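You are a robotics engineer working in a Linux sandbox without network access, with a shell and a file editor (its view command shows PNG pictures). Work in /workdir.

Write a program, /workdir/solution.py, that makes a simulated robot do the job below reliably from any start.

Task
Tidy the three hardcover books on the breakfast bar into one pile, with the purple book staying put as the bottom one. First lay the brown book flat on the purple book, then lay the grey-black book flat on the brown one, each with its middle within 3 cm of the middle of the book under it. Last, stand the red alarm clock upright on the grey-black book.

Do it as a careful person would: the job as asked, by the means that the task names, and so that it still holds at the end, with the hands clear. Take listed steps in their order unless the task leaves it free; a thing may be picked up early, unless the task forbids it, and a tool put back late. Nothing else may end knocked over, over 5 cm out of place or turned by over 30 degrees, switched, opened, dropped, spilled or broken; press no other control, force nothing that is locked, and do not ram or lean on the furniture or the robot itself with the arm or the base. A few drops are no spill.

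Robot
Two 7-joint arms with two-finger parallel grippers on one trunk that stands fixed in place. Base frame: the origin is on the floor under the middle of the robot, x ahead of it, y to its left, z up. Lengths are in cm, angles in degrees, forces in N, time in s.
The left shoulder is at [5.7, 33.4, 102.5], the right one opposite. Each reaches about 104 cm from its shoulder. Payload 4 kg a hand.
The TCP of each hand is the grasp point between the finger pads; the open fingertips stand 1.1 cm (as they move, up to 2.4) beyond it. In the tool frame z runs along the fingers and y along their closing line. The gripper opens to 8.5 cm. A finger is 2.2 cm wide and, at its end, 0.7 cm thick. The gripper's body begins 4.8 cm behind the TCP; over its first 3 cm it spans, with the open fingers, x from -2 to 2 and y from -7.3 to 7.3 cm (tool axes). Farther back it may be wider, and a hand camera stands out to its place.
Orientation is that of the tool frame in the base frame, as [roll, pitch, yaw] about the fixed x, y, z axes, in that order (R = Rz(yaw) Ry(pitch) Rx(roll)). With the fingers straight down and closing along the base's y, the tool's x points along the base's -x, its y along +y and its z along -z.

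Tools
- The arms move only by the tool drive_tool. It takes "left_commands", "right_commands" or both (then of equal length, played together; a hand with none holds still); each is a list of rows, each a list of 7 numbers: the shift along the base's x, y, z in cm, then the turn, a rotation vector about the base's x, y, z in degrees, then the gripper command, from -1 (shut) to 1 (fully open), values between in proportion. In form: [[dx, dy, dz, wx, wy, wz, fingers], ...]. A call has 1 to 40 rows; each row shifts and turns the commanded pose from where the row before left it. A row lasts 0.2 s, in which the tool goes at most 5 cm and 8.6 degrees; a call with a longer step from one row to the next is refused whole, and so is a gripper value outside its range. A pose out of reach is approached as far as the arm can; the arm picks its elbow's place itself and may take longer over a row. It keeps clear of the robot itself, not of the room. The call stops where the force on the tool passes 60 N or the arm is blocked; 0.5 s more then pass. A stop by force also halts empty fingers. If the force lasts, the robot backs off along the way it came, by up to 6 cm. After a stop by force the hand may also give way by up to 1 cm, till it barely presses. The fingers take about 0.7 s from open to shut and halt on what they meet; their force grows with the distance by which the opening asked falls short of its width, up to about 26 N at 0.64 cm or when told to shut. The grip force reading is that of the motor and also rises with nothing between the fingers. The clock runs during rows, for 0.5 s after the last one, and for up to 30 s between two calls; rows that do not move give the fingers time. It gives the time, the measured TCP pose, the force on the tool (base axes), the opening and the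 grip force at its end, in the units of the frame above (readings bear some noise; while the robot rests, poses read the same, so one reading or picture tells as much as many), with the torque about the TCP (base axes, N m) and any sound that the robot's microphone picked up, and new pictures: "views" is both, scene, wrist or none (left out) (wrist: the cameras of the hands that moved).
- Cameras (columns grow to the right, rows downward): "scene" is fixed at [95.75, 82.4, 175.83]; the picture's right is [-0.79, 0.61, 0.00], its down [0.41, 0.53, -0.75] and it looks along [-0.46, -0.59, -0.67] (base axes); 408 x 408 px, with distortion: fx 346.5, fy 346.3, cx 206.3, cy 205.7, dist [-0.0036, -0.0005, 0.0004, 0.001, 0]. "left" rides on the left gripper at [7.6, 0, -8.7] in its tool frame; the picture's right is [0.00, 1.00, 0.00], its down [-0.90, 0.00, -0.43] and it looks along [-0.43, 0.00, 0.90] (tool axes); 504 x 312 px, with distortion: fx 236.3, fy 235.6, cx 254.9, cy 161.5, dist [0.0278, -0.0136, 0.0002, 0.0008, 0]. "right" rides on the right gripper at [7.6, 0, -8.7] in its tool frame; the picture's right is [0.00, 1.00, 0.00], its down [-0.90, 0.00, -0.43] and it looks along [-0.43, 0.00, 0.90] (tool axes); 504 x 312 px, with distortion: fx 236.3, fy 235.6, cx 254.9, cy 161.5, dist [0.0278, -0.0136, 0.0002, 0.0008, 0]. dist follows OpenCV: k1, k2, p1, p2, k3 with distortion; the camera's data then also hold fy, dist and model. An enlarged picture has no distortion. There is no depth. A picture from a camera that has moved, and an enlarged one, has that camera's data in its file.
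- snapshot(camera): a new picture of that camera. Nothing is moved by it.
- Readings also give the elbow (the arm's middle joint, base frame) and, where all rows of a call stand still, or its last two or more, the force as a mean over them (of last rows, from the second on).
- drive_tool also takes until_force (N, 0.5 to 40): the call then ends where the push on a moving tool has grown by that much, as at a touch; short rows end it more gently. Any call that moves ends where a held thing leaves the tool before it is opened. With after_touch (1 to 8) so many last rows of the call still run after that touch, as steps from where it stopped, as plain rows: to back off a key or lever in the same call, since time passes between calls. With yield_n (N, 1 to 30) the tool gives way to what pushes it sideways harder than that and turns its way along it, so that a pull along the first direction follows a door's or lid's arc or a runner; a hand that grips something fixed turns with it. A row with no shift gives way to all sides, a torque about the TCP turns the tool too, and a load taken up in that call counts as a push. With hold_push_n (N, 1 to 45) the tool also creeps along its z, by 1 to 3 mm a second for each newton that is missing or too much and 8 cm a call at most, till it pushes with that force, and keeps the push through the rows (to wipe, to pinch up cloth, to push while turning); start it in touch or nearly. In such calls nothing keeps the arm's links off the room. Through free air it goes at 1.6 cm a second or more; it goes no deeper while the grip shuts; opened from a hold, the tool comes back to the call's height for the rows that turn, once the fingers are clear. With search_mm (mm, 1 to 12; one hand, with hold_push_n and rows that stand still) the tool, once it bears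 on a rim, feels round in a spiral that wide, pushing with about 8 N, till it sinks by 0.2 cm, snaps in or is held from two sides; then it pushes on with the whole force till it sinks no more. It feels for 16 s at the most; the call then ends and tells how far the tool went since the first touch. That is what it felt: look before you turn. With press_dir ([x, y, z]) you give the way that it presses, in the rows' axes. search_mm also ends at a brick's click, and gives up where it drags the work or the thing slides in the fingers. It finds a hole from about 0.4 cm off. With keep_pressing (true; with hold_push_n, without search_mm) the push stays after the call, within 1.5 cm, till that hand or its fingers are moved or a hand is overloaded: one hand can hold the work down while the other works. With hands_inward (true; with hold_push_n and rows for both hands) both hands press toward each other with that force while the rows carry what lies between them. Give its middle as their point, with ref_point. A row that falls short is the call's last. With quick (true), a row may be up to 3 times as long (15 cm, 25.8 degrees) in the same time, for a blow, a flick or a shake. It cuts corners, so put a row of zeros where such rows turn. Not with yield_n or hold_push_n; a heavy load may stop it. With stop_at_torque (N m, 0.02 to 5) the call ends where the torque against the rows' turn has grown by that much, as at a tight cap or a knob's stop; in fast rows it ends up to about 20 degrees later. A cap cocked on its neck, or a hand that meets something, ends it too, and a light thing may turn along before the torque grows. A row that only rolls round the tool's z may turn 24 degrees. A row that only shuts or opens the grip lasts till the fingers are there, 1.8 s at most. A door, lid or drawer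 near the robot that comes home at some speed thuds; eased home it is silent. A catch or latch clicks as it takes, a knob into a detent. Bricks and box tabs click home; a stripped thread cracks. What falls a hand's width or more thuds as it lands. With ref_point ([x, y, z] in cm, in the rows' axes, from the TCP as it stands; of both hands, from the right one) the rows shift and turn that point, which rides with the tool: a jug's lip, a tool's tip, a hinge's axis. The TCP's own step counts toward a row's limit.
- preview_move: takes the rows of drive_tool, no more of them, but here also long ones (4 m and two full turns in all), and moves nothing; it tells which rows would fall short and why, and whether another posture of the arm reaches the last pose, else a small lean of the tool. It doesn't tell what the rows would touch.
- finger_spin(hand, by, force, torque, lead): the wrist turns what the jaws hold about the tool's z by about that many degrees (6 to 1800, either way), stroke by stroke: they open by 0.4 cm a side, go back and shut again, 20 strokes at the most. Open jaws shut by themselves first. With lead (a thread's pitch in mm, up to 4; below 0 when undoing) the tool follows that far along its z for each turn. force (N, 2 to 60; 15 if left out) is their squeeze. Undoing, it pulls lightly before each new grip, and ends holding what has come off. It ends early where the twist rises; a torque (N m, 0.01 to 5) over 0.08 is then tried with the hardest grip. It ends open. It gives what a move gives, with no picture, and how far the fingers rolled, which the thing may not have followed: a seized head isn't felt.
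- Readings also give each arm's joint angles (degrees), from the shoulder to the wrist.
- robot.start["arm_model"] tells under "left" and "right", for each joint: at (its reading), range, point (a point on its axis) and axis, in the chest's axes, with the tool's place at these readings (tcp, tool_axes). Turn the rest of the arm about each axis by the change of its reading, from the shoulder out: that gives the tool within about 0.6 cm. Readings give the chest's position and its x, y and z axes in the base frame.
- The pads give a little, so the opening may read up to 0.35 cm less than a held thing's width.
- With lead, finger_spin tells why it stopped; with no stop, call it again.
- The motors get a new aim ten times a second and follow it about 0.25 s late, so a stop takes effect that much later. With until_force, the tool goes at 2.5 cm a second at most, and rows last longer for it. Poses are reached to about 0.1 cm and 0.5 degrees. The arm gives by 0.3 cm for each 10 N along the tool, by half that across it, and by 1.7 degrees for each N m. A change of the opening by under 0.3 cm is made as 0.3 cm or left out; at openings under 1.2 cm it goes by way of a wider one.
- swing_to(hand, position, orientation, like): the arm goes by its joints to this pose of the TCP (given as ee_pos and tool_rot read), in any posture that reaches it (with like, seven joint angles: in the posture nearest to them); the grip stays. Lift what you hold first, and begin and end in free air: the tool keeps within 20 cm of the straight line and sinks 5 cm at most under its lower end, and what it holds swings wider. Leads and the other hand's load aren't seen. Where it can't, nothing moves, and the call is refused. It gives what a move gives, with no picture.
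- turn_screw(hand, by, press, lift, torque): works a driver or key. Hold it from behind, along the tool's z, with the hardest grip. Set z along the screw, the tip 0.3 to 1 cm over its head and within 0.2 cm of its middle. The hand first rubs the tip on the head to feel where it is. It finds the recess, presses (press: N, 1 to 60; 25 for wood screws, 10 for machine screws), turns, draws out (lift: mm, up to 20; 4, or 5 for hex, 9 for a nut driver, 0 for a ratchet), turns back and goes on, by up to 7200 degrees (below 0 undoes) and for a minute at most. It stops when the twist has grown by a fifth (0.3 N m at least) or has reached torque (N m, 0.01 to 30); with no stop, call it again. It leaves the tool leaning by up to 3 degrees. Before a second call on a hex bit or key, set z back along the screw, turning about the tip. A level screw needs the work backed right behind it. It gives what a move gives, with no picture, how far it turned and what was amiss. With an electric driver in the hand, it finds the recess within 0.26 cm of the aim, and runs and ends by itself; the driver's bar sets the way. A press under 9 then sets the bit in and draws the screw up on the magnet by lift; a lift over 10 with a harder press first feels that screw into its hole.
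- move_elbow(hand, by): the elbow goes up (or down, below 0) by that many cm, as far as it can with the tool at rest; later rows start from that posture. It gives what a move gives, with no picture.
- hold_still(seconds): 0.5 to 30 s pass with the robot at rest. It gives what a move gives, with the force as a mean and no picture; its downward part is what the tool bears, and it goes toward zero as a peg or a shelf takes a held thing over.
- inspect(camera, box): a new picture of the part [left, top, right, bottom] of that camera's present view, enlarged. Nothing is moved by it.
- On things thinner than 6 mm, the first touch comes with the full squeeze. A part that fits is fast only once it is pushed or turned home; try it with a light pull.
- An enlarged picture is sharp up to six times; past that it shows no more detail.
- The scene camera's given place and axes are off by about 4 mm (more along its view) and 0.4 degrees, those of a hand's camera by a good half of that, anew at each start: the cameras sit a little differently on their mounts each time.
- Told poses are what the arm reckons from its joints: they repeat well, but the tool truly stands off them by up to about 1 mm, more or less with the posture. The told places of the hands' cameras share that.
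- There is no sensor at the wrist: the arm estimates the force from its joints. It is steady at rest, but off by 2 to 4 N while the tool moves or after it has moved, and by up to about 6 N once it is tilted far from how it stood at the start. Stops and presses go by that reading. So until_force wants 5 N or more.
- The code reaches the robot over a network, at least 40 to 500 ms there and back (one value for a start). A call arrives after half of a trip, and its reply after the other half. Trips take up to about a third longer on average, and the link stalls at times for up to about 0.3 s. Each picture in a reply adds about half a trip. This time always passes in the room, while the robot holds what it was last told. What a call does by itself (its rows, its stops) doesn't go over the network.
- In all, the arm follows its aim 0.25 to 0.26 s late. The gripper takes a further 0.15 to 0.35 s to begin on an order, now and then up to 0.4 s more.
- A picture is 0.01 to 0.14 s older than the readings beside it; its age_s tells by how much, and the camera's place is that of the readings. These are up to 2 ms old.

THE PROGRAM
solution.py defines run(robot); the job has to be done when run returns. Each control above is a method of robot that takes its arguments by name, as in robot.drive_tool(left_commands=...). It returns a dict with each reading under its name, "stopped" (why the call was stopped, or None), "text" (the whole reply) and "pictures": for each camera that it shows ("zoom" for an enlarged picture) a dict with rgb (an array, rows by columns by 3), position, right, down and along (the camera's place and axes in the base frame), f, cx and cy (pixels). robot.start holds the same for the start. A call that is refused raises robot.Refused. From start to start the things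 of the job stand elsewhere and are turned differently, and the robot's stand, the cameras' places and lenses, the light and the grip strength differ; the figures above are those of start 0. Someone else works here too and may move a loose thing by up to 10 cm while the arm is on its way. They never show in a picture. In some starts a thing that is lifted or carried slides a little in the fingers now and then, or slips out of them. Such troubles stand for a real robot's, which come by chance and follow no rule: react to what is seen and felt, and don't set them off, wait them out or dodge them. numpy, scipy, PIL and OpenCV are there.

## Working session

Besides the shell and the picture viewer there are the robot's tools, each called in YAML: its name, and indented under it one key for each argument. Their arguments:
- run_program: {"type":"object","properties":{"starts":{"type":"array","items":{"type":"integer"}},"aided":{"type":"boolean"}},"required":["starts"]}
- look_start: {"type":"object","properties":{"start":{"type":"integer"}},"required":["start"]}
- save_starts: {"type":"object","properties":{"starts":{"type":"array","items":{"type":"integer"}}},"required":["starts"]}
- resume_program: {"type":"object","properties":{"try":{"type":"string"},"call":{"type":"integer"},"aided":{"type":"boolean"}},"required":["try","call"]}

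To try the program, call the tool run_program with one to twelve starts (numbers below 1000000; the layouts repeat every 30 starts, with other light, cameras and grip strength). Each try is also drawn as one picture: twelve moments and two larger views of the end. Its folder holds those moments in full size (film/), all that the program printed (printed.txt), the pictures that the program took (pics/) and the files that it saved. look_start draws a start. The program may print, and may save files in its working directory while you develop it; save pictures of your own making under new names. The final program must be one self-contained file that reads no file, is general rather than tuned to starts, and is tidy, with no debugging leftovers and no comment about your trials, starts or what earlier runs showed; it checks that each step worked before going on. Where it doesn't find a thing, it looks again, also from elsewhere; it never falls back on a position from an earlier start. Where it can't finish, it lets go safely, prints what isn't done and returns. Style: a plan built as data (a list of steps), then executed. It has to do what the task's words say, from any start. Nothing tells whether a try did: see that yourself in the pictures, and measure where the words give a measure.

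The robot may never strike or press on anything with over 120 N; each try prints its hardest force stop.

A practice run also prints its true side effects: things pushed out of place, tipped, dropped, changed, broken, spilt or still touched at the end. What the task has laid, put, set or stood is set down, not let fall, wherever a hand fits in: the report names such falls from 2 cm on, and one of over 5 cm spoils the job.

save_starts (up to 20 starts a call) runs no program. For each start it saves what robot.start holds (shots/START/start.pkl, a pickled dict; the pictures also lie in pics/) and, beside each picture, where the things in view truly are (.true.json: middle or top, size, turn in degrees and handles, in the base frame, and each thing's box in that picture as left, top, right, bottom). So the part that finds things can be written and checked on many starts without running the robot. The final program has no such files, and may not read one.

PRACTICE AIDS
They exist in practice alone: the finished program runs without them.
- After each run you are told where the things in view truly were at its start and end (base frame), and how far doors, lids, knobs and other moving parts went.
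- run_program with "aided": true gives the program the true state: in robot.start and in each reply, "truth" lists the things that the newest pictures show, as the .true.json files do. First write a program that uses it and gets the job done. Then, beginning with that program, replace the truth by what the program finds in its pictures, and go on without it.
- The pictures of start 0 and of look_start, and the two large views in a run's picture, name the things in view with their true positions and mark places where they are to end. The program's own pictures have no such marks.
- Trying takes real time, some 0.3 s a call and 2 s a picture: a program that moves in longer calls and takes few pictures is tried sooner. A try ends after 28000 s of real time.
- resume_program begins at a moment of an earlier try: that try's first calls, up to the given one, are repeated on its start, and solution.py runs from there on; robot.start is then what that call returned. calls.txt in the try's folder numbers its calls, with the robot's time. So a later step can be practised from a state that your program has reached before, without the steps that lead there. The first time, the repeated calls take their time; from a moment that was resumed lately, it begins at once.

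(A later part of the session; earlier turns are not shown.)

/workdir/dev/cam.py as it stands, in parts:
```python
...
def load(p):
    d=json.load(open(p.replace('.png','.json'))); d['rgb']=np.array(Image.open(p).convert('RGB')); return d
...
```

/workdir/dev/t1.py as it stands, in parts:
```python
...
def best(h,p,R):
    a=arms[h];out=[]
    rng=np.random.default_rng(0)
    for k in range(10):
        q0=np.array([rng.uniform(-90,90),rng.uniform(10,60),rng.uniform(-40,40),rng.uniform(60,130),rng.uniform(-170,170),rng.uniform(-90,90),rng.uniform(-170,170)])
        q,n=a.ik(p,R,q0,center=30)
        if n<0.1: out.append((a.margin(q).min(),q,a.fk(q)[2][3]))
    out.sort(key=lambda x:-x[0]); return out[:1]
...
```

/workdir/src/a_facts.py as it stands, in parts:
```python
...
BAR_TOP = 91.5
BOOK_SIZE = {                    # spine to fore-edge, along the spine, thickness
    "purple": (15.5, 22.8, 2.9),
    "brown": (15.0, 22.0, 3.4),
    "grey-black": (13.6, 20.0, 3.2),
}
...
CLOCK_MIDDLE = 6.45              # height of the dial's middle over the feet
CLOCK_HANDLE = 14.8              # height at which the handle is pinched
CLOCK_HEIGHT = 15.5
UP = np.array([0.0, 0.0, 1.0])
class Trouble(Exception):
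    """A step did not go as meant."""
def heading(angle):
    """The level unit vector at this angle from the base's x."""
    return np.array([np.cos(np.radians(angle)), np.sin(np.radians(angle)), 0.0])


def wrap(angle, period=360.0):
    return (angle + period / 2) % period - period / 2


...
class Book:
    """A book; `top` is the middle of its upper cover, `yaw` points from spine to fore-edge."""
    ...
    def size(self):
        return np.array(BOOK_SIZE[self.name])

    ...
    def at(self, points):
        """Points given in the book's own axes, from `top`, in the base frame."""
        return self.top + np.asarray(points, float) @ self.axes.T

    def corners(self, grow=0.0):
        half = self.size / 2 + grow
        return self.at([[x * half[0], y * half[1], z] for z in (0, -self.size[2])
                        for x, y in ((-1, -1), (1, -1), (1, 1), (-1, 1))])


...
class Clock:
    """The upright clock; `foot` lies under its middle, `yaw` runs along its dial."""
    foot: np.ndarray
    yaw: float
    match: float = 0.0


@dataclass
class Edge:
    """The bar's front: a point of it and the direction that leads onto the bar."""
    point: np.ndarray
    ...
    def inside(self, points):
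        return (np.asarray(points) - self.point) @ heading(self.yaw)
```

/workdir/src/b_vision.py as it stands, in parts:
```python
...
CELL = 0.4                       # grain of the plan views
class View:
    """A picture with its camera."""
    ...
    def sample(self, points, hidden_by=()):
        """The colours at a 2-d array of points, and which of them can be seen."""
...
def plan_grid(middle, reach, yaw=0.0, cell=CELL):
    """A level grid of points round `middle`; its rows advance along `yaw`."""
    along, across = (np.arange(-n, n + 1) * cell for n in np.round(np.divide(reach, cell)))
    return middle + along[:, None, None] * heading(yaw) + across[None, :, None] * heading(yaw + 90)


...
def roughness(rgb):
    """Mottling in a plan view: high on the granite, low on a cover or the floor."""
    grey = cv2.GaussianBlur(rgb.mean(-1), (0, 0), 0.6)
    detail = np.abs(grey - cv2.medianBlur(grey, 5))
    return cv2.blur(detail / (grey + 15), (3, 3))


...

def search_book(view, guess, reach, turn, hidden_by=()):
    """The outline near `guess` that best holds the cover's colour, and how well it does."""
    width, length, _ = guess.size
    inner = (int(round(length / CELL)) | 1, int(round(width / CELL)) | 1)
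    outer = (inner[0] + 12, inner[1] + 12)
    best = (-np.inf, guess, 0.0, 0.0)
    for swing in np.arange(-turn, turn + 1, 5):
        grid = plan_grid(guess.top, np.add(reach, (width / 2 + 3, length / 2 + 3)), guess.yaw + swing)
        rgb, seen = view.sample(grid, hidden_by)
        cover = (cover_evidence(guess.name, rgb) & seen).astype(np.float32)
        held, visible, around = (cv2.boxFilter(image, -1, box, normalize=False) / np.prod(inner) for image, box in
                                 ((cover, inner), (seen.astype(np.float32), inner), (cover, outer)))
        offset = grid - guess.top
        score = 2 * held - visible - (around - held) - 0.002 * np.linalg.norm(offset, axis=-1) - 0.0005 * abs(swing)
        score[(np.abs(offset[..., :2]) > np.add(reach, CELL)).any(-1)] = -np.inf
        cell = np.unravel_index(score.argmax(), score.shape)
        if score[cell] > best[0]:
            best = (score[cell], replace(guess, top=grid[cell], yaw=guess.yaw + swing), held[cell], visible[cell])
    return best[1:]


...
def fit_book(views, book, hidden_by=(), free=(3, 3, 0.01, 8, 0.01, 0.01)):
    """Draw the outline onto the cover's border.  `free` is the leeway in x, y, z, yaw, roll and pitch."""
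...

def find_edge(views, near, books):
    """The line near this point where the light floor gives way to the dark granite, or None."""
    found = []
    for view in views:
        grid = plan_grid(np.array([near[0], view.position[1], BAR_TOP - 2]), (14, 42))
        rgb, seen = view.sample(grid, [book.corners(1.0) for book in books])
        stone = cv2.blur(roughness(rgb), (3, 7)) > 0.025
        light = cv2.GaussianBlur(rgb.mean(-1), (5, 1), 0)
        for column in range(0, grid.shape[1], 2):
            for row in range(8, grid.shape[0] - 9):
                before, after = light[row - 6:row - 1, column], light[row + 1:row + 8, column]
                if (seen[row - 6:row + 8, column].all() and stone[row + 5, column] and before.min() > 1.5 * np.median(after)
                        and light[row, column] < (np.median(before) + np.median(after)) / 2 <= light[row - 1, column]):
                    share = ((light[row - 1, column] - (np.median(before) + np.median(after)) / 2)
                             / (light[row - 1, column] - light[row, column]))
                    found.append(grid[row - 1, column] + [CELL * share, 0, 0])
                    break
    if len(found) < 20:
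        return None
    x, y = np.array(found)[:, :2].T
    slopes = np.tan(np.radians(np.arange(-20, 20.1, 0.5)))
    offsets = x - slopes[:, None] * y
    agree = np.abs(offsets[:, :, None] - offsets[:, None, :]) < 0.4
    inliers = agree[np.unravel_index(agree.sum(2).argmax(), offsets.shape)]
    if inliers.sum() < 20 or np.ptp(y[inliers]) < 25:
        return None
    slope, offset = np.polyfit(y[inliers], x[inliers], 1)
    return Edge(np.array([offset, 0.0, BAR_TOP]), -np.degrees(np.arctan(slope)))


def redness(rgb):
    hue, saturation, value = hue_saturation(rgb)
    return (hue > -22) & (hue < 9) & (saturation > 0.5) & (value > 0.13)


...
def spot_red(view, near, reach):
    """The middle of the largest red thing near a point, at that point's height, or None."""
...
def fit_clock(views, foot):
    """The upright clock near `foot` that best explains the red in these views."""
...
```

View /tmp/a.png

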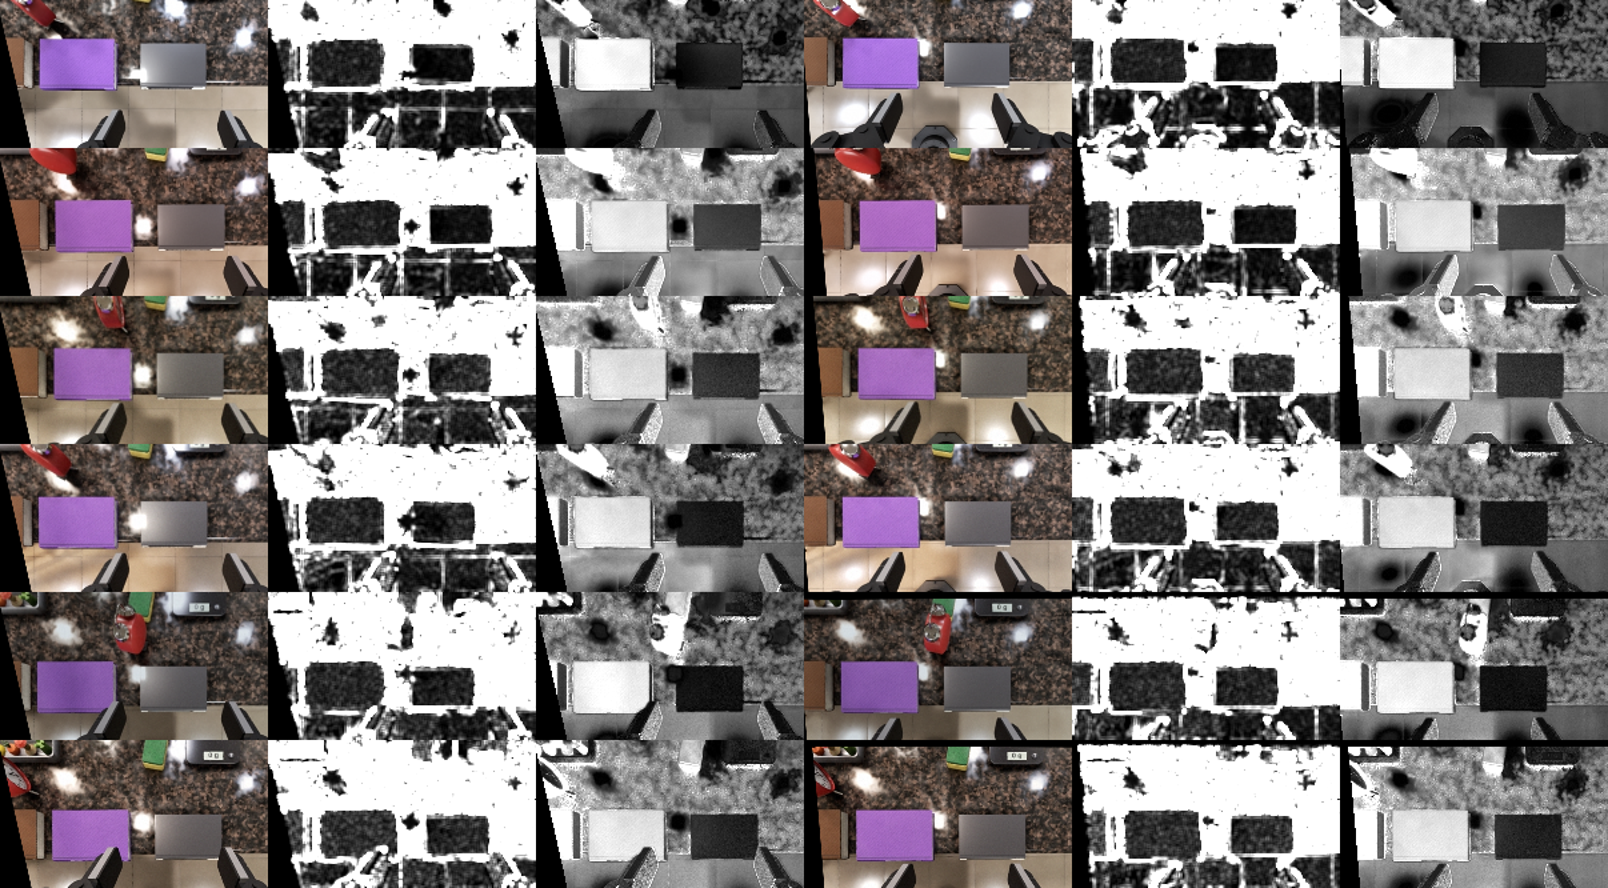

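```bash
cd /workdir; python3 - <<'E'
import re
s=open('src/b_vision.py').read()
a=s.index('def find_edge'); b=s.index('def redness')
s=s[:a]+'''def find_edge(views, near, books):
    """The line near this point where the light, smooth floor gives way to the dark granite, or None."""
    found = []
    for view in views:
        grid = plan_grid(np.array([near[0], view.position[1], BAR_TOP - 2]), (16, 42))
        rgb, seen = view.sample(grid, [book.corners(0.6) for book in books])
        light = np.log(cv2.blur(rgb.mean(-1), (5, 1)) + 10)
        stone = cv2.blur(np.minimum(roughness(rgb), 0.04), (5, 5))
        rows = np.arange(8, len(grid) - 8)
        step = (np.median([light[rows - k] for k in range(1, 6)], 0) - np.median([light[rows + k] for k in range(1, 6)], 0))
        likely = (step > 0.3) & (stone[rows + 5] > 0.025) & (stone[rows - 7] < 0.025)
        likely &= np.all([seen[rows + k] for k in range(-5, 6)], 0)
        fall = np.where(likely, light[rows - 1] - light[rows + 1], 0)
        for column in np.flatnonzero(fall.max(0) > 0.2)[::2]:
            row = rows[fall[:, column].argmax()]
            level = np.exp(light[row - 3:row + 4, column])
            drops = np.maximum(-np.diff(level), 0) ** 2
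            found.append(grid[row, column] + [CELL * drops @ np.arange(-2.5, 3) / drops.sum(), 0, 0])
    if len(found) < 20:
        return None
    x, y = np.array(found)[:, :2].T
    slopes = np.tan(np.radians(np.arange(-20, 20.1, 0.5)))
    offsets = x - slopes[:, None] * y
    agree = np.abs(offsets[:, :, None] - offsets[:, None, :]) < 0.4
    inliers = agree[np.unravel_index(agree.sum(2).argmax(), offsets.shape)]
    if inliers.sum() < 20 or np.ptp(y[inliers]) < 25:
        return None
    slope, offset = np.polyfit(y[inliers], x[inliers], 1)
    return Edge(np.array([offset, 0.0, BAR_TOP]), -np.degrees(np.arctan(slope)))


'''+s[b:]
s=s.replace("def search_book(view, guess, reach, turn, hidden_by=()):","def search_book(view, guess, reach, turn, hidden_by=(), edge=None):")
s=s.replace("""        cell = np.unravel_index(score.argmax(), score.shape)
        if score[cell] > best[0]:""","""        if edge is not None:
            score[edge.inside(grid) < -1] = -np.inf
        cell = np.unravel_index(score.argmax(), score.shape)
        if score[cell] > best[0]:""")
open('src/b_vision.py','w').write(s)
E
cat > dev/tv.py <<'E'
import pickle,sys,time,glob
exec(open('/workdir/src/a_facts.py').read()+open('/workdir/src/b_vision.py').read())
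np.set_printoptions(precision=2,suppress=True,linewidth=200)
NM={220:'brown',228:'purple',200:'grey-black'}
def tr(T):
    o={}
    for t in T:
        if t['name']=='book':o[NM[round(max(t['size'])*10)]]=t
        if t['name']=='alarm clock':o['clock']=t
    return o
if __name__=='__main__':
  for i in range(10):
    o=pickle.load(open(f'/workdir/runs/010_start{i}/survey.pkl','rb')); T=tr(o[2][2]); V=[View(x[1],x[0]!='scene') for x in o]
    t0=time.time()
    books=[Book(n,np.array(T[n]['centre'])+[0,0,BOOK_SIZE[n][2]/2]) for n in BOOK_SIZE]
    es=[find_edge([V[j] for j in k],books[0].top-[5,0,0],books[:1]) for k in((0,),(1,),(3,),(4,),(0,1),(3,4))]
    print(i,'   edge',[e and (round(float(e.inside(books[0].top)),2),round(float(e.yaw),1)) for e in es],round(time.time()-t0,1))
    for n,vs in(('grey-black',(1,4)),):
        s=''
        for k in vs:
            g=Book(n,np.array([68,0,BAR_TOP+BOOK_SIZE[n][2]]))
            b,held,vis=search_book(V[k],g,(18,48),30,edge=es[-1])
            b,sup=fit_book([V[k]],b)
            s+=f"| {(b.top-T[n]['centre'])[:2]} {b.yaw:.1f} {held:.2f}/{vis:.2f} {sup}"
        print(i,n[:5],s)
E
python3 dev/tv.py
cat > dev/tc.py <<'E'
import sys; sys.path.insert(0,'/workdir/dev')
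from tv import *
from PIL import Image
ims=[]
for i in range(10):
    o=pickle.load(open(f'/workdir/runs/010_start{i}/survey.pkl','rb')); T=tr(o[2][2]); V=[View(x[1],x[0]!='scene') for x in o]
    c=T['clock']; 
    if i==0:print(c)
    for ks in((5,),(5,2),(5,0 if c['centre'][1]<0 else 1),(0,1)):
        t0=time.time()
        p=spot_red(V[ks[0]],np.array([c['centre'][0]-3,c['centre'][1]+4,BAR_TOP+CLOCK_MIDDLE]),(20,20))
        if p is None: print(i,ks,None); continue
        k=fit_clock([V[j] for j in ks],p-CLOCK_MIDDLE*UP)
        print(i,ks,(p-c['centre'])[:2],(k.foot-c['centre'])[:2],round(c['yaw']),round(wrap(k.yaw-c['yaw'])),round(k.match,2),round(time.time()-t0,1))
E
python3 dev/tc.py
```

```text
0    edge [(5.2, -0.0), (5.88, -0.1), (5.15, -0.1), (5.68, 0.0), (5.45, -0.4), (5.35, -0.3)] 0.1
0 grey- | [-0.57  0.27] -0.1 0.69/1.00 [31, 15, 19]| [-0.47  0.36] -0.2 0.74/0.95 [31, 18, 19]
1    edge [(4.84, -1.3), (5.05, 0.2), (5.05, -0.8), (5.15, 0.4), (5.1, 0.3), (4.98, 0.1)] 0.0
1 grey- | [ 0.44 -0.24] 0.2 0.75/1.00 [31, 16, 17]| [ 0.37 -0.21] 0.3 0.76/0.99 [31, 19, 19]
2    edge [(5.13, -0.2), (5.15, -0.0), (5.09, -0.2), (5.14, -0.0), (5.1, -0.1), (5.05, -0.1)] 0.0
2 grey- | [0.24 0.11] -0.2 0.73/0.99 [31, 13, 18]| [0.22 0.16] -0.1 0.75/0.97 [31, 19, 17]
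3    edge [(5.05, 0.2), (5.06, -0.1), (4.98, 0.1), (5.19, 0.1), (5.12, 0.0), (5.08, -0.0)] 0.0
3 grey- | [0.16 0.01] -0.1 0.78/1.00 [31, 6, 19]| [0.19 0.01] 0.0 0.72/0.96 [31, 14, 18]
4    edge [None, None, (5.47, -0.1), (5.54, 0.1), (5.4, 0.2), (5.42, -0.0)] 0.0
4 grey- | [-0.05  0.48] 0.1 0.64/0.82 [31, 15, 13]| [-0.21  0.43] -0.0 0.76/0.97 [31, 17, 18]
5    edge [None, (-8.14, -0.2), (5.22, -0.3), (5.27, 0.1), (-8.08, -0.1), (5.15, -0.1)] 0.0
5 grey- | [0.11 0.09] -0.1 0.73/1.00 [31, 12, 16]| [0.06 0.18] 0.1 0.74/0.96 [31, 18, 17]
6    edge [None, (0.49, -4.0), (5.1, 0.0), (5.24, 0.0), (5.07, -0.1), (5.16, -0.0)] 0.0
6 grey- | [ 0.2  -0.12] -0.4 0.77/1.00 [31, 7, 19]| [ 0.14 -0.01] 0.0 0.76/0.97 [31, 19, 18]
7    edge [None, None, None, (5.48, 0.3), (5.41, 0.1), (5.37, 0.1)] 0.0
7 grey- | [0.09 0.61] 0.1 0.69/0.96 [31, 19, 13]| [0.05 0.67] 0.2 0.73/0.98 [31, 17, 19]
8    edge [None, (5.45, 0.8), (4.93, -0.3), (5.02, 0.2), (4.86, 0.0), (4.83, -0.1)] 0.0
8 grey- | [0.69 0.  ] 0.4 0.72/1.00 [31, 18, 14]| [ 0.55 -0.15] -0.3 0.76/0.99 [31, 9, 19]
9    edge [(5.02, -0.2), (5.07, 0.1), (4.99, -0.1), (4.97, 0.1), (4.99, 0.0), (4.93, 0.0)] 0.0
9 grey- | [ 0.72 -0.01] 0.3 0.77/1.00 [31, 0, 18]| [ 0.67 -0.26] -0.4 0.78/0.99 [31, 8, 19]
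{'name': 'alarm clock', 'centre': [87.0, 17.7, 99.1], 'size': [9.9, 5.5, 15.4], 'yaw': 49.0, 'tilt': 4, 'foot_top_z': [91.3, 107.0]}
0 (5,) [-0.34  0.72] [-0.23  0.3 ] 49 3 0.74 0.2
0 (5, 2) [-0.34  0.72] [ 0.52 -0.57] 49 -9 0.71 0.3
0 (5, 1) [-0.34  0.72] [-0.39  0.3 ] 49 1 0.68 0.3
0 (0, 1) [-0.45  0.96] [-0.16  0.52] 49 1 0.71 0.2
1 (5,) [-0.79 -0.16] [-0.67 -0.11] 89 3 0.77 0.2
1 (5, 2) [-0.79 -0.16] [-0.46 -0.18] 89 1 0.69 0.3
1 (5, 1) [-0.79 -0.16] [-0.09 -0.11] 89 3 0.8 0.3
1 (0, 1) [-0.8  -0.07] [ 0.   -0.14] 89 4 0.84 0.2
2 (5,) [-0.05  0.53] [0.05 0.36] 5 4 0.63 0.1
2 (5, 2) [-0.05  0.53] [0.37 0.45] 5 0 0.63 0.3
2 (5, 0) [-0.05  0.53] [0.07 0.59] 5 6 0.74 0.3
2 (0, 1) [0.13 1.02] [0.08 0.62] 5 5 0.76 0.3
3 (5,) [-0.56  0.69] [-0.24  0.64] 61 -5 0.73 0.2
3 (5, 2) [-0.56  0.69] [-0.28 -0.12] 61 3 0.75 0.3
3 (5, 1) [-0.56  0.69] [-0.23  0.08] 61 5 0.78 0.3
3 (0, 1) [-0.65  0.68] [-0.2   0.18] 61 5 0.81 0.3
4 (5,) [-0.25  0.26] [ 0.03 -0.09] -126 0 0.62 0.2
4 (5, 2) [-0.25  0.26] [ 0.06 -0.05] -126 -1 0.73 0.3
4 (5, 1) [-0.25  0.26] [ 0.01 -0.06] -126 -1 0.66 0.3
4 (0, 1) [-0.5   0.45] [ 0.01 -0.  ] -126 -1 0.65 0.3
5 (5,) [ 0.01 -0.5 ] [-0.04 -0.13] 165 -4 0.77 0.2
5 (5, 2) [ 0.01 -0.5 ] [ 0.12 -0.63] 165 0 0.66 0.3
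5 (5, 0) [ 0.01 -0.5 ] [-0.13 -0.1 ] 165 -2 0.72 0.3
5 (0, 1) [-0.68  0.29] [-0.17 -0.05] 165 -3 0.73 0.3
6 (5,) [ 0.37 -0.32] [ 0.18 -0.15] 158 -2 0.63 0.2
6 (5, 2) [ 0.37 -0.32] [ 0.25 -0.16] 158 0 0.72 0.3
6 (5, 1) [ 0.37 -0.32] [ 0.18 -0.14] 158 -2 0.76 0.3
6 (0, 1) [-0.17 -0.25] [ 0.23 -0.09] 158 -2 0.83 0.2
7 (5,) [-0.33  0.61] [-0.35  0.12] 26 4 0.76 0.1
7 (5, 2) [-0.33  0.61] [-0.25  1.18] 26 4 0.62 0.3
7 (5, 1) [-0.33  0.61] [-0.41  0.8 ] 26 -1 0.67 0.3
7 (0, 1) [-0.79  0.37] [-0.42  0.78] 26 0 0.67 0.3
8 (5,) [0.38 0.22] [0.36 0.06] -21 -179 0.64 0.1
8 (5, 2) [0.38 0.22] [0.43 0.28] -21 2 0.59 0.3
8 (5, 0) [0.38 0.22] [0.15 0.61] -21 8 0.68 0.3
8 (0, 1) [-0.74  1.5 ] [0.27 0.67] -21 7 0.67 0.3
9 (5,) [0.31 0.49] [0.15 0.11] -31 2 0.62 0.2
9 (5, 2) [0.31 0.49] [0.33 0.3 ] -31 7 0.75 0.3
9 (5, 1) [0.31 0.49] [0.41 0.69] -31 9 0.5 0.3
9 (0, 1) [0.3  0.68] [0.48 0.74] -31 8 0.58 0.3
```

```bash
cd /workdir; cat > src/c_motion.py <<'E'


# ---------------------------------------------------------------- moving

SIDE = {"left": 1, "right": -1}
OTHER = {"left": "right", "right": "left"}
SHOULDER = np.array([5.7, 33.4, 102.5])
WRIST_BACK = 31.0                # from the TCP to the wrist's middle
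EASY_REACH = (36.0, 64.0)        # from the shoulder to the wrist
FULL_GAP = 8.5
FINGER_HALF = 1.1                # half a finger's width


@dataclass
class Pose:
    """A pose of the TCP."""
    point: np.ndarray
    axes: np.ndarray

    def shifted(self, by):
        return Pose(self.point + by, self.axes)

    def back(self, distance):
        return self.shifted(-distance * self.axes[:, 2])

    @property
    def azimuth(self):
        return np.degrees(np.arctan2(self.axes[1, 2], self.axes[0, 2]))


def pointing(azimuth, dip, roll=0.0):
    """Tool axes with the fingers dipping this far below level; at roll 0 the camera is on top."""
    return Rotation.from_euler("ZYZ", [azimuth, 90 + dip, 180 + roll], degrees=True).as_matrix()


def tip_ahead(gap):
    """How far the fingertips stand beyond the TCP at this opening."""
    return np.interp(gap, [0, 3.4, 5.5, FULL_GAP], [2.4, 2.2, 1.9, 1.1])


def strain(hand, pose):
    """By how much a pose lies outside the arm's easy reach."""
    span = np.linalg.norm(pose.back(WRIST_BACK).point - SHOULDER * [1, SIDE[hand], 1])
    return max(0.0, EASY_REACH[0] - span, span - EASY_REACH[1])


def difference(start, end):
    """The shift and the rotation vector from one pose to another."""
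    return end.point - start.point, Rotation.from_matrix(end.axes @ start.axes.T).as_rotvec(degrees=True)


class Arms:
    """The two arms, driven from pose to pose."""

    def __init__(self, robot):
        self.robot = robot
        self.reading = robot.start
        self.fingers = {hand: 1.0 for hand in SIDE}

    def pose(self, hand):
        axes = Rotation.from_euler("xyz", self.reading[hand + "_tool_rot"], degrees=True).as_matrix()
        return Pose(np.array(self.reading[hand + "_ee_pos"], float), axes)

    def gap(self, hand):
        return self.reading[hand + "_finger_gap"]

    def view(self, hand):
        self.reading = self.robot.snapshot(camera=hand)
        return View(self.reading["pictures"][hand])

    def play(self, steps, **options):
        """Play each hand's rows together, in as many calls as they need."""
        count = max(map(len, steps.values()))
        rows = {hand: [[*map(float, step), self.fingers[hand]] for step in own + [np.zeros(6)] * (count - len(own))]
                for hand, own in steps.items()}
        for first in range(0, count, 40):
            self.reading = self.robot.drive_tool(
                **{hand + "_commands": own[first:first + 40] for hand, own in rows.items()}, **options)
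            if self.reading["stopped"]:
                return

    def follow(self, paths, step=4.0, **options):
        """Take each hand through its poses; tell whether all arrived."""
        steps = {}
        for hand, path in paths.items():
            steps[hand] = []
            for start, end in zip([self.pose(hand), *path], path):
                shift, turn = difference(start, end)
                count = int(max(np.linalg.norm(shift) / step, np.linalg.norm(turn) / min(8.0, 3 * step))) + 1
                steps[hand] += [np.r_[shift, turn] / count] * count
        self.play(steps, **options)
        errors = [difference(self.pose(hand), path[-1]) for hand, path in paths.items()]
        return all(np.linalg.norm(shift) < 0.8 and np.linalg.norm(turn) < 4 for shift, turn in errors)

    def move(self, hand, *path, step=4.0, **options):
        if not self.follow({hand: path}, step, **options):
            raise Trouble(f"the {hand} hand did not get where it was sent")

    def feel(self, hand, pose, force):
        """Go slowly to a pose or to the first touch; tell whether the way was free."""
        return self.follow({hand: [pose]}, 0.5, until_force=force) and not self.reading["stopped"]

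    def open_to(self, hand, gap):
        self.fingers[hand] = float(np.clip(2 * gap / FULL_GAP - 1, -1, 1))
        self.play({hand: [np.zeros(6)] * 4})

    def unroll(self):
        """Roll both hands half round, away from their wrists' limits, which brings the cameras to the front."""
        steps = {}
        for hand in SIDE:
            model = self.robot.start["arm_model"][hand]
            sense = np.sign(np.dot(model["axis"][6], model["tool_axes"][2]) * self.reading[hand + "_joint angles"][6])
            axes = self.pose(hand).axes
            if axes[0, 0] < 0:
                steps[hand] = [np.r_[0, 0, 0, -18 * sense * axes[:, 2]]] * 10
        if steps:
            self.play(steps)
E
cat > src/d_scene.py <<'E'


# ---------------------------------------------------------------- keeping track

PILE = ("purple", "brown", "grey-black")
BAR_AREA = (np.array([72.0, 0.0, BAR_TOP]), (26, 52))     # middle and reach of a search of the whole bar


def lookout(hand, x, y, dip=60.0):
    """The pose from which a hand's camera looks down on the bar's front at this place."""
    return Pose(np.array([x - 3.0, y, 124.0]), pointing(0, dip))


def over(point, book, margin=0.0):
    """Whether a point lies above a book's cover."""
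    return bool((np.abs((point - book.top) @ book.axes)[:2] < book.size[:2] / 2 - margin).all())


def track_book(views, guess, reach=(14, 14), turn=30, hidden_by=(), edge=None):
    """The book as these views show it near a guess, or None."""
    sights = [search_book(view, guess, reach, turn, hidden_by, edge) for view in views]
    book, held, visible = max(sights, key=lambda sight: 2 * sight[1] - sight[2])
    if held < 0.1 or held < 0.55 * visible:
        return None
    book, support = fit_book(views, book, hidden_by)
    return book if support[0] >= 6 and max(support[1:]) >= 3 else None


class Scene:
    """Where the things were last seen."""

    def __init__(self, arms):
        self.arms = arms
        self.books = {}
        self.edge = None
        self.clock = None

    def post(self, hand, aside=20.0):
        """A hand's lookout beside the pile."""
        pile = self.books["purple"].top
        front = pile[0] - self.edge.inside(pile) if self.edge else pile[0] - 5
        return lookout(hand, front, pile[1] + SIDE[hand] * aside)

    def views_from(self, poses):
        if not self.arms.follow({hand: [pose] for hand, pose in poses.items()}):
            raise Trouble("the hands did not reach their lookouts")
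        return [self.arms.view(hand) for hand in poses]

    def first_look(self):
        """Find the purple book, and from there the bar's edge."""
        middle, reach = BAR_AREA
        guess = Book("purple", middle + BOOK_SIZE["purple"][2] * UP)
        for x, aside in ((57, 22), (50, 28), (66, 18)):
            views = self.views_from({hand: lookout(hand, x, SIDE[hand] * aside, 52) for hand in SIDE})
            purple = track_book(views, guess, reach)
            if purple:
                self.books["purple"] = purple
                break
        else:
            raise Trouble("the purple book is not to be seen")
        for aside, nearer in ((20, 0), (26, 6), (16, -4)):
            views = self.views_from({hand: self.post(hand, aside).shifted([-nearer, 0, 0]) for hand in SIDE})
            self.edge = find_edge(views, purple.top - [12, 0, 0], [purple])
            if self.edge:
                return
        raise Trouble("the bar's edge is not to be seen")

    def level_under(self, name, point):
        """The height of what lies under a point, of the bar and the books that come before this one."""
        before = PILE[:PILE.index(name)] if name in PILE else PILE
        return max([BAR_TOP] + [self.books[other].top[2] for other in before
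                                if other in self.books and over(point, self.books[other])])

    def covers(self, name):
        """The outlines of the things that may hide this book."""
        shapes = [self.books[other].corners(0.3) for other in PILE[PILE.index(name) + 1:] if other in self.books]
        return shapes + ([self.clock.corners()] if self.clock else [])

    def is_covered(self, name):
        return name in self.books and any(over(self.books[other].top, self.books[name])
                                          for other in PILE[PILE.index(name) + 1:] if other in self.books)

    def update_book(self, views, name):
        """Find a book again, near its last place or else anywhere; tell whether it is accounted for."""
        thickness = BOOK_SIZE[name][2]
        middle, reach = BAR_AREA
        hidden_by = self.covers(name)
        book = name in self.books and track_book(views, self.books[name], hidden_by=hidden_by, edge=self.edge)
        if not book and self.is_covered(name):
            return True
        book = book or track_book(views, Book(name, middle + thickness * UP, self.edge.yaw), reach, 90, hidden_by, self.edge)
        if book:
            rise = self.level_under(name, book.top) + thickness - book.top[2]
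            if abs(rise) > 0.5:
                book = track_book(views, replace(book, top=book.top + rise * UP), (7, 7), 10, hidden_by, self.edge)
        if book:
            self.books[name] = book
        return bool(book)

    def update_clock(self, views, reach=14):
        """Find the clock again; tell whether it was seen."""
        searches = [(self.clock.foot, (reach, reach))] if self.clock else []
        for foot, span in searches + [(BAR_AREA[0] + [10, 0, 0], BAR_AREA[1])]:
            spots = [spot_red(view, foot + CLOCK_MIDDLE * UP, span) for view in views]
            sights = [(view, spot) for view, spot in zip(views, spots) if spot is not None]
            if sights:
                spot = np.mean([spot for _, spot in sights], 0)
                spot[2] = self.level_under("clock", spot)
                clock = fit_clock([view for view, _ in sights], spot)
                if clock.match > 0.4:
                    self.clock = clock
                    return True
        return False

    def survey(self):
        """Take both hands to their lookouts and find everything, from other places too if need be."""
        if self.edge is None:
            self.first_look()
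        for aside, dip in ((20, 60), (30, 45), (17, 70)):
            views = self.views_from({hand: replace(self.post(hand, aside), axes=pointing(0, dip)) for hand in SIDE})
            missing = [] if self.update_clock(views) else ["alarm clock"]
            missing += [name + " book" for name in reversed(PILE) if not self.update_book(views, name)]
            if not missing:
                return
        raise Trouble("not to be seen: " + ", ".join(missing))
E
cat > src/e_skills.py <<'E'


# ---------------------------------------------------------------- handling the books

CLEARANCE = 0.7                  # kept between the lower fingertip and what it passes
OVERHANG = 4.0                   # of the spine beyond the bar, for a full grip
FULL_DEPTH = 3.4                 # how far the fingers then reach onto the covers
LEAST_DEPTH = 0.9
CENTRED = 1.4                    # offset that is left between two books' middles


def spine_grip(hand, book, edge, skew):
    """The level pose that takes the spine with the lower fingertip clear of the bar, and the grip's depth."""
    width, _, thickness = book.size
    azimuth = book.yaw + skew
    spine = book.at([-width / 2, 0, -thickness / 2])
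    room = -edge.inside(spine) - CLEARANCE - FINGER_HALF * abs(np.sin(np.radians(azimuth - edge.yaw)))
    depth = min(room, FULL_DEPTH)
    tip = spine + depth / 2 * (heading(book.yaw) + heading(azimuth))
    return Pose(tip, pointing(azimuth, 0, 90 * SIDE[hand])).back(tip_ahead(thickness)), depth


def laying_pose(grip, book, base, turn=0.0):
    """The hand's pose that lays a held book on another, as far on as the lower finger allows."""
    spin = Rotation.from_euler("z", wrap(base.yaw + turn - book.yaw), degrees=True).as_matrix()
    centred = Pose(base.top + spin @ (grip.point - book.top), spin @ grip.axes)
    centred.point[2] = base.top[2] + book.size[2] / 2
    tip = centred.back(-tip_ahead(book.size[2])).point
    lead = ((tip - base.top) @ heading(base.yaw) + base.size[0] / 2 + CLEARANCE
            + FINGER_HALF * abs(np.sin(np.radians(centred.azimuth - base.yaw))))
    return centred.shifted(-lead * heading(base.yaw))


def choose_grip(book, base, edge):
    """The hand, and its skew to the book, that reach both the book and the pile most easily."""
    def cost(choice):
        hand, skew = choice
        grip, _ = spine_grip(hand, book, edge, skew)
        return 2 * strain(hand, grip) + strain(hand, laying_pose(grip, book, base)) + 0.2 * abs(skew)

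    return min(((hand, skew) for hand in SIDE for skew in range(-30, 31, 5)), key=cost)


def slide_book(scene, name, shift, yaw):
    """Slide a book with the fingertips, along `yaw` with two of them or across it with shut fingers."""
    arms, book = scene.arms, scene.books[name]
    way = shift / np.linalg.norm(shift)
    forward = way @ heading(yaw)
    sideways = abs(forward) < 0.7
    gap = 0.0 if sideways else FULL_GAP
    half = book.size[1 if sideways else 0] / 2
    askew = np.radians(min(abs(wrap(book.yaw - yaw, 180)), 50))

    def stroke(dip):
        axes = pointing(yaw, dip)
        pushing = forward > 0.7
        corner = tip_ahead(gap) * axes[:, 2] + (FINGER_HALF if pushing else -FINGER_HALF) * axes[:, 0]
        slack = 0.9 if sideways else 0.0 if pushing else 1.7 / np.tan(np.radians(dip))
        end = Pose(book.top + shift - (half + slack) * way - (1.2 if pushing else 1.7) * UP - corner, axes)
        return end.shifted(-shift - (1.3 + half / np.cos(askew) - half + 5 * np.tan(askew)) * way), end

    def cost(choice):
        hand, dip = choice
        start, end = stroke(dip)
        return (strain(hand, start) + strain(hand, end) + 0.03 * abs(dip - (50 if forward > 0.7 else 70))
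                - 0.05 * SIDE[hand] * (book.top[1] - scene.books["purple"].top[1] / 2))

    hand, dip = min(((hand, dip) for hand in SIDE for dip in range(40, 71, 5)), key=cost)
    start, end = stroke(dip)
    rise = (max(other.top[2] for other in scene.books.values()) + 6 - start.point[2]) * UP
    arms.follow({OTHER[hand]: [scene.post(OTHER[hand], 32)], hand: [start.shifted(rise + 12 * UP), start.shifted(rise)]})
    if sideways:
        arms.open_to(hand, gap)
    if arms.feel(hand, start, 6):
        arms.feel(hand, end, 18)
        arms.move(hand, arms.pose(hand).shifted(-1.0 * way))
    arms.move(hand, arms.pose(hand).shifted(rise), arms.pose(hand).shifted(rise + 12 * UP))
    if sideways:
        arms.open_to(hand, FULL_GAP)


def holds_book(arms, hand, name):
    return abs(arms.gap(hand) - BOOK_SIZE[name][2]) < 0.5


def take_book(scene, hand, name, skew):
    """Close a level hand on the spine, after drawing the book out far enough for a full grip."""
    arms, thickness = scene.arms, BOOK_SIZE[name][2]
    grip, _ = spine_grip(hand, scene.books[name], scene.edge, skew)
    arms.fingers[hand] = 2 * (thickness + 2.4) / FULL_GAP - 1
    arms.move(hand, grip.back(8))
    for _ in range(5):
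        if not scene.update_book([arms.view(OTHER[hand])], name):
            raise Trouble(f"the {name} book is no longer where it was")
        book = scene.books[name]
        grip, depth = spine_grip(hand, book, scene.edge, skew)
        if depth < LEAST_DEPTH or strain(hand, grip) > 3:
            raise Trouble(f"the {name} book has been moved")
        aside = np.cross(grip.point - arms.pose(hand).point, grip.axes[:, 2])
        if np.linalg.norm(aside) > 1.5:
            arms.move(hand, arms.pose(hand).back(3), grip.back(8))
            continue
        if np.linalg.norm(grip.point - arms.pose(hand).point) > 4.5:
            arms.move(hand, grip.back(4))
            continue
        if not arms.feel(hand, grip, 7):
            arms.move(hand, arms.pose(hand).back(CLEARANCE))
        arms.open_to(hand, 0)
        if not holds_book(arms, hand, name):
            raise Trouble(f"the fingers missed the {name} book")
        lacking = OVERHANG + scene.edge.inside(book.at([-book.size[0] / 2, 0, 0]))
        if lacking < 0.7:
            return
        arms.move(hand, grip.shifted(-lacking * heading(scene.edge.yaw) + 0.15 * UP), step=0.7)
        arms.open_to(hand, thickness + 2.4)
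    raise Trouble(f"no full grip on the {name} book")


def carried(book, before, after):
    """Where a book is after the level hand that holds it has moved."""
    spin = after.axes @ before.axes.T
    return replace(book, top=after.point + spin @ (book.top - before.point), yaw=book.yaw + after.azimuth - before.azimuth)


def lay_book(scene, name, under):
    """Carry a book by its spine onto another, or first draw it to the bar's edge."""
    arms, book, edge = scene.arms, scene.books[name], scene.edge
    hand, skew = choose_grip(book, scene.books[under], edge)
    watcher = OTHER[hand]
    if spine_grip(hand, book, edge, skew)[1] < LEAST_DEPTH + 0.1:
        lacking = OVERHANG - 1.0 + edge.inside(book.top) - book.size[0] / 2
        return slide_book(scene, name, -lacking * heading(edge.yaw), edge.yaw)

    between = SIDE[watcher] * (0.6 * book.top[1] - 0.6 * scene.books["purple"].top[1])
    arms.move(watcher, scene.post(watcher, between))
    take_book(scene, hand, name, skew)

    height = scene.books[under].top[2] + book.size[2] / 2 + 1.8
    for attempt in range(6):
        before, book, base = arms.pose(hand), scene.books[name], scene.books[under]
        turn = min(range(-30, 31, 5), key=lambda t: strain(hand, laying_pose(before, book, base, t)) + 0.25 * abs(t))
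        laying = laying_pose(before, book, base, turn)
        hover = laying.shifted((height - laying.point[2]) * UP)
        if attempt == 0:
            path = [before.shifted((height - before.point[2]) * UP)]
        elif np.linalg.norm(hover.point - before.point) > 0.8:
            path = [hover.shifted(2.0 * heading(base.yaw)), hover] if attempt == 1 else [hover]
        else:
            break
        arms.move(hand, *path, step=1.5)
        if not holds_book(arms, hand, name):
            raise Trouble(f"the {name} book slipped out of the fingers")
        view = arms.view(watcher)
        book = track_book([view], carried(book, before, arms.pose(hand)), (4, 5), 20)
        if not book:
            raise Trouble(f"the {name} book is not to be seen in the hand")
        scene.books[name] = book
        scene.update_book([view], under)
    else:
        raise Trouble(f"the {name} book does not come to rest over the {under} book")

    arms.feel(hand, laying, 10)
    scene.books[name] = carried(book, before, arms.pose(hand))
    arms.open_to(hand, book.size[2] + 2.0)
    arms.move(hand, arms.pose(hand).back(6), step=2.0)


def book_offset(scene, name, under):
    """From a book's middle to that of the book under it, level."""
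    return (scene.books[under].top - scene.books[name].top) * [1, 1, 0]


def book_is_on(scene, name, under):
    return over(scene.books[name].top, scene.books[under])


def book_is_centred(scene, name, under):
    return np.linalg.norm(book_offset(scene, name, under)) < CENTRED


def centre_book(scene, name, under):
    """Slide a book over the one under it, along whichever side it is farther off."""
    offset, yaw = book_offset(scene, name, under), scene.books[under].yaw
    way = max((heading(yaw), heading(yaw + 90)), key=lambda way: abs(offset @ way))
    slide_book(scene, name, (offset @ way) * way, yaw)


# ---------------------------------------------------------------- handling the clock

def handle_grip(foot, azimuth, dip):
    return Pose(foot + CLOCK_HANDLE * UP, pointing(azimuth, dip)).back(0.4)


def choose_pinch(clock, goal):
    """The hand, azimuth and dip that pinch the handle most squarely within easy reach."""
    def cost(choice):
        hand, azimuth, dip = choice
        askew = abs(wrap(azimuth - clock.yaw, 180))
        return (strain(hand, handle_grip(clock.foot, azimuth, dip))
                + strain(hand, handle_grip([*clock.foot[:2], goal[2]], azimuth, dip))
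                + 0.04 * askew + 0.3 * max(0, askew - 50) + 0.04 * abs(dip - 55)
                + 0.08 * max(0, SIDE[hand] * azimuth - 15) - 0.03 * SIDE[hand] * (clock.foot[1] - goal[1]))

    return min(((hand, azimuth, dip) for hand in SIDE for azimuth in range(-60, 61, 5) for dip in range(30, 61, 5)), key=cost)


def holds_handle(arms, hand):
    return 0.12 < arms.gap(hand) < 0.9


def stand_clock(scene, under):
    """Carry the clock by its handle onto the top book."""
    arms = scene.arms
    hand, azimuth, dip = choose_pinch(scene.clock, scene.books[under].top)
    watcher = OTHER[hand]
    arms.move(watcher, scene.post(watcher, 26))
    arms.move(hand, handle_grip(scene.clock.foot, azimuth, dip).back(15))
    for standoff in (7, 0):
        before = scene.clock
        if not scene.update_clock([arms.view(hand)]):
            raise Trouble("the clock is no longer where it was")
        if np.linalg.norm(scene.clock.foot - before.foot) > 2.5:
            raise Trouble("the clock has been moved")
        arms.move(hand, handle_grip(scene.clock.foot, azimuth, dip).back(standoff), step=2.0)
    arms.open_to(hand, 0)
    if not holds_handle(arms, hand):
        raise Trouble("the fingers missed the clock's handle")

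    def above(goal):
        turned = min(range(-60, 61, 5), key=lambda a: strain(hand, handle_grip(goal, a, dip)) + 0.05 * abs(a - azimuth))
        return handle_grip(goal + 1.5 * UP, turned, dip)

    lifted = arms.pose(hand).shifted((scene.books[under].top[2] + 1.5 - scene.clock.foot[2]) * UP)
    arms.move(hand, lifted, step=1.5)
    if holds_handle(arms, hand):
        scene.clock = replace(scene.clock, foot=arms.pose(hand).point - CLOCK_HANDLE * UP)
        scene.update_book([arms.view(watcher)], under)
        arms.move(hand, above(scene.books[under].top), step=1.5)
    if not holds_handle(arms, hand):
        raise Trouble("the clock slipped out of the fingers")
    arms.feel(hand, arms.pose(hand).shifted(-2.2 * UP), 5)
    scene.clock = replace(scene.clock, foot=scene.books[under].top)
    arms.open_to(hand, FULL_GAP)
    arms.move(hand, arms.pose(hand).back(10), step=2.0)


def clock_is_on(scene, under):
    return over(scene.clock.foot, scene.books[under], 3.0)


def stand_back(scene):
    """Set down whatever is held, let go, and draw both hands back to where they are free."""
    arms = scene.arms
    for hand in SIDE:
        pose = arms.pose(hand)
        level = abs(pose.axes[2, 2]) < 0.3
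        if arms.fingers[hand] == -1 and arms.gap(hand) > 0.12:
            arms.feel(hand, pose.shifted(-12 * UP), 7)
        if level:
            if arms.fingers[hand] == -1:
                arms.open_to(hand, 5.5)
            beyond = scene.edge.inside(arms.pose(hand).point) + 10.5
            arms.follow({hand: [arms.pose(hand).back(max(beyond, 0.0))]}, 2.0)
        elif pose.point[2] < 122:
            arms.open_to(hand, FULL_GAP)
            arms.follow({hand: [arms.pose(hand).back(10)]}, 2.0)
        arms.fingers[hand] = 1.0
        if level:
            arms.follow({hand: [scene.post(hand)]})
E
cat > src/f_plan.py <<'E'


# ---------------------------------------------------------------- the plan

@dataclass
class Step:
    words: str
    do: callable
    is_done: callable
    things: tuple


PLAN = [
    Step("lay the brown book on the purple book", lay_book, book_is_on, ("brown", "purple")),
    Step("centre the brown book on the purple book", centre_book, book_is_centred, ("brown", "purple")),
    Step("lay the grey-black book on the brown book", lay_book, book_is_on, ("grey-black", "brown")),
    Step("centre the grey-black book on the brown book", centre_book, book_is_centred, ("grey-black", "brown")),
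    Step("stand the alarm clock on the grey-black book", stand_clock, clock_is_on, ("grey-black",)),
]
MOST_ROUNDS = 16


def run(robot):
    """Look, do the first step of the plan that does not hold yet, and look again, until all of them hold."""
    arms = Arms(robot)
    scene = Scene(arms)
    arms.unroll()
    left_to_do = PLAN
    for rounds_left in range(MOST_ROUNDS, -1, -1):
        try:
            scene.survey()
            left_to_do = [step for step in PLAN if not step.is_done(scene, *step.things)]
            if not left_to_do or not rounds_left:
                break
            print("Next:", left_to_do[0].words)
            left_to_do[0].do(scene, *left_to_do[0].things)
        except (Trouble, robot.Refused) as trouble:
            print("Trouble:", trouble)
        stand_back(scene)
    for step in left_to_do:
        print("Not done:", step.words)
    if not left_to_do:
        print("Done: the books are piled and the clock stands on them.")
E
python3 - <<'E'
s=open('/workdir/src/a_facts.py').read()
s=s.replace('''    match: float = 0.0
''','''    match: float = 0.0

    def corners(self):
        return np.array([self.foot + x * heading(self.yaw) + y * heading(self.yaw + 90) + z * UP
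                         for x in (-5.2, 5.2) for y in (-3.2, 3.2) for z in (0, CLOCK_HEIGHT - 2)])
''')
open('/workdir/src/a_facts.py','w').write(s)
E
cat > dev/z_log.py <<'E'


# ======== DEV ONLY
import pickle as _pk, time as _time, traceback as _tb
np.set_printoptions(precision=2,suppress=True,linewidth=220)
_LOG=open('log.txt','w')
def _log(*a): print(*a,file=_LOG,flush=True)
_NM={220:'brown',228:'purple',200:'grey-black'}
_TR={}
def _truth(r):
    o={}
    for t in r.get('truth') or []:
        if t['name']=='book':o[_NM[round(max(t['size'])*10)]]=t
        if t['name']=='alarm clock':o['clock']=t
    return o
class _Proxy:
    def __init__(s,robot): s._r=robot; s.start=robot.start; s.Refused=robot.Refused; s.n=0; s.pics=[]
    def __getattr__(s,k):
        f=getattr(s._r,k)
        def call(**a):
            s.n+=1
            fr=[x.name for x in _tb.extract_stack()[:-1] if x.name not in('play','follow','run','_run','<module>','<listcomp>','call')][-3:]
            try: r=f(**a)
            except Exception as e: _log(s.n,k,'REFUSED',e); raise
            if k=='snapshot':
                T=_truth(r); ch=''
                for n,t in T.items():
                    if n not in _TR or np.linalg.norm(np.subtract(t['centre'],_TR[n]['centre']))>0.15 or t.get('tilt')!=_TR[n].get('tilt'):
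                        ch+=f" {n}={t['centre']} yaw{t.get('yaw')} tilt{t.get('tilt')} z{t['foot_top_z']}"
                    _TR[n]=t
                _log(f"{s.n} t={r['time']} snap {a['camera']} {fr}",'TRUTH'+ch if ch else '')
                s.pics.append((s.n,a['camera'],r['pictures'][a['camera']],r.get('truth'),{q:r[q] for q in r if q.startswith(('left_','right_'))}))
            else:
                for h in SIDE:
                    if h+'_commands' in a or a.get('hand')==h:
                        _log(f"{s.n} t={r['time']} {'>'.join(fr)} {h} n={len(a.get(h+'_commands',[]))} p={r[h+'_ee_pos']} r={r[h+'_tool_rot']} F={r[h+'_ft_force']} gap={r[h+'_finger_gap']} q={[round(x) for x in r[h+'_joint angles']]}",'STOP '+str(r['stopped']) if r['stopped'] else '')
                for l in r['text'].split('\n'):
                    if l.strip() and not l.startswith(('left_','right_','chest','time')) and 'joints allow' not in l: _log('      >>',l[:250])
            return r
        return call
_ub=Scene.update_book
def _ub2(s,views,name):
    ok=_ub(s,views,name); b=s.books.get(name); t=_TR.get(name)
    _log('      book',name,ok,b and b.top,b and np.round([b.yaw,b.roll,b.pitch],1),'err',b and t and b.at([0,0,-b.size[2]/2])-t['centre']); return ok
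Scene.update_book=_ub2
_uc=Scene.update_clock
def _uc2(s,*a,**k):
    ok=_uc(s,*a,**k); b=s.clock; t=_TR.get('clock')
    _log('      clock',ok,b and b.foot,b and np.round([b.yaw,b.match],2),'err',b and t and (b.foot+7.7*UP-t['centre'],round(wrap(b.yaw-t['yaw'])))); return ok
Scene.update_clock=_uc2
_run=run; _print=print
def print(*a,**k):
    if 'file' in k: return _print(*a,**k)
    _print('##',*a,file=_LOG,flush=True)
    if not str(a[0]).startswith('Next'): _print(*a)
def run(robot):
    p=_Proxy(robot)
    try: _run(p)
    except Exception: _log(_tb.format_exc()); _print(_tb.format_exc()[-600:])
    _pk.dump(p.pics,open('pics.pkl','wb'))
E
cat > dev/build.sh <<'E'
#!/bin/sh
cd /workdir
if [ "$1" = final ]; then cat src/*.py > solution.py; else cat src/*.py dev/z_log.py > solution.py; fi
python3 -m py_compile solution.py && wc -l solution.py
E
chmod +x dev/build.sh; dev/build.sh; python3 -c "
import pickle,numpy as np
s=pickle.load(open('/workdir/shots/0/start.pkl','rb'))
for h in ('left','right'):
    m=s['arm_model'][h]; print(np.dot(m['axis'][6],m['tool_axes'][2]), m['range'])
"
```

```text
968 solution.py
1.0000197 [[-175.0, 175.0], [-126.0, 126.0], [-175.0, 175.0], [2.0, 145.0], [-175.0, 175.0], [-117.0, 117.0], [-175.0, 175.0]]
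-1.00002953 [[-175.0, 175.0], [-126.0, 126.0], [-175.0, 175.0], [2.0, 145.0], [-175.0, 175.0], [-117.0, 117.0], [-175.0, 175.0]]
```

run_program:
  starts: [1]
  aided: true

```text
start 1: the program ran to its end; ended at 7 s after 3 calls; force stops 0; side effects: none; picture: runs/011_start1/film.png
truly, at the start (base frame, cm): book middle [66.8, 29.5, 93.2], turned -46.0 degrees; book middle [66.5, 2.6, 93.0], turned 0.0 degrees; book middle [66.0, -27.0, 93.1], turned 0.0 degrees; alarm clock middle [85.5, 11.0, 99.1], turned 89.0 degrees
truly, at the end (base frame, cm): book middle [66.8, 29.5, 93.2], turned -46.0 degrees; book middle [66.5, 2.6, 93.0], turned 0.0 degrees; book middle [66.0, -27.0, 93.1], turned 0.0 degrees; alarm clock middle [85.5, 11.0, 99.1], turned 89.0 degrees
~~~~~~~~~~~~^^
  File "solution.py", line 525, in first_look
    views = self.views_from({hand: lookout(hand, x, SIDE[hand] * aside, 52) for hand in SIDE})
  File "solution.py", line 518, in views_from
    return [self.arms.view(hand) for hand in poses]
            ~~~~~~~~~~~~~~^^^^^^
  File "solution.py", line 422, in view
    self.reading = self.robot.snapshot(camera=hand)
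                   ~~~~~~~~~~~~~~~~~~~^^^^^^^^^^^^^
  File "solution.py", line 939, in call
    _log(f"{s.n} t={r['time']} snap {a['camera']} {fr}",'TRUTH'+ch if ch else '')
                    ~^^^^^^^^
KeyError: 'time'
```

```bash
cd /workdir; python3 - <<'E'
s=open('src/c_motion.py').read()
s=s.replace('''        self.reading = self.robot.snapshot(camera=hand)
        return View(self.reading["pictures"][hand])''','''        return View(self.robot.snapshot(camera=hand)["pictures"][hand])''')
open('src/c_motion.py','w').write(s)
s=open('dev/z_log.py').read()
s=s.replace("""t={r['time']} snap""","snap").replace("{q:r[q] for q in r if q.startswith(('left_','right_'))}","{q:s.last[q] for q in s.last if q.startswith(('left_','right_'))}").replace("""            else:
                for h in SIDE:""","""            else:
                if 'time' in r: s.last=r
                for h in SIDE:""").replace("s.pics=[]","s.pics=[]; s.last=robot.start")
open('dev/z_log.py','w').write(s)
E
dev/build.sh
```

```text
968 solution.py
```

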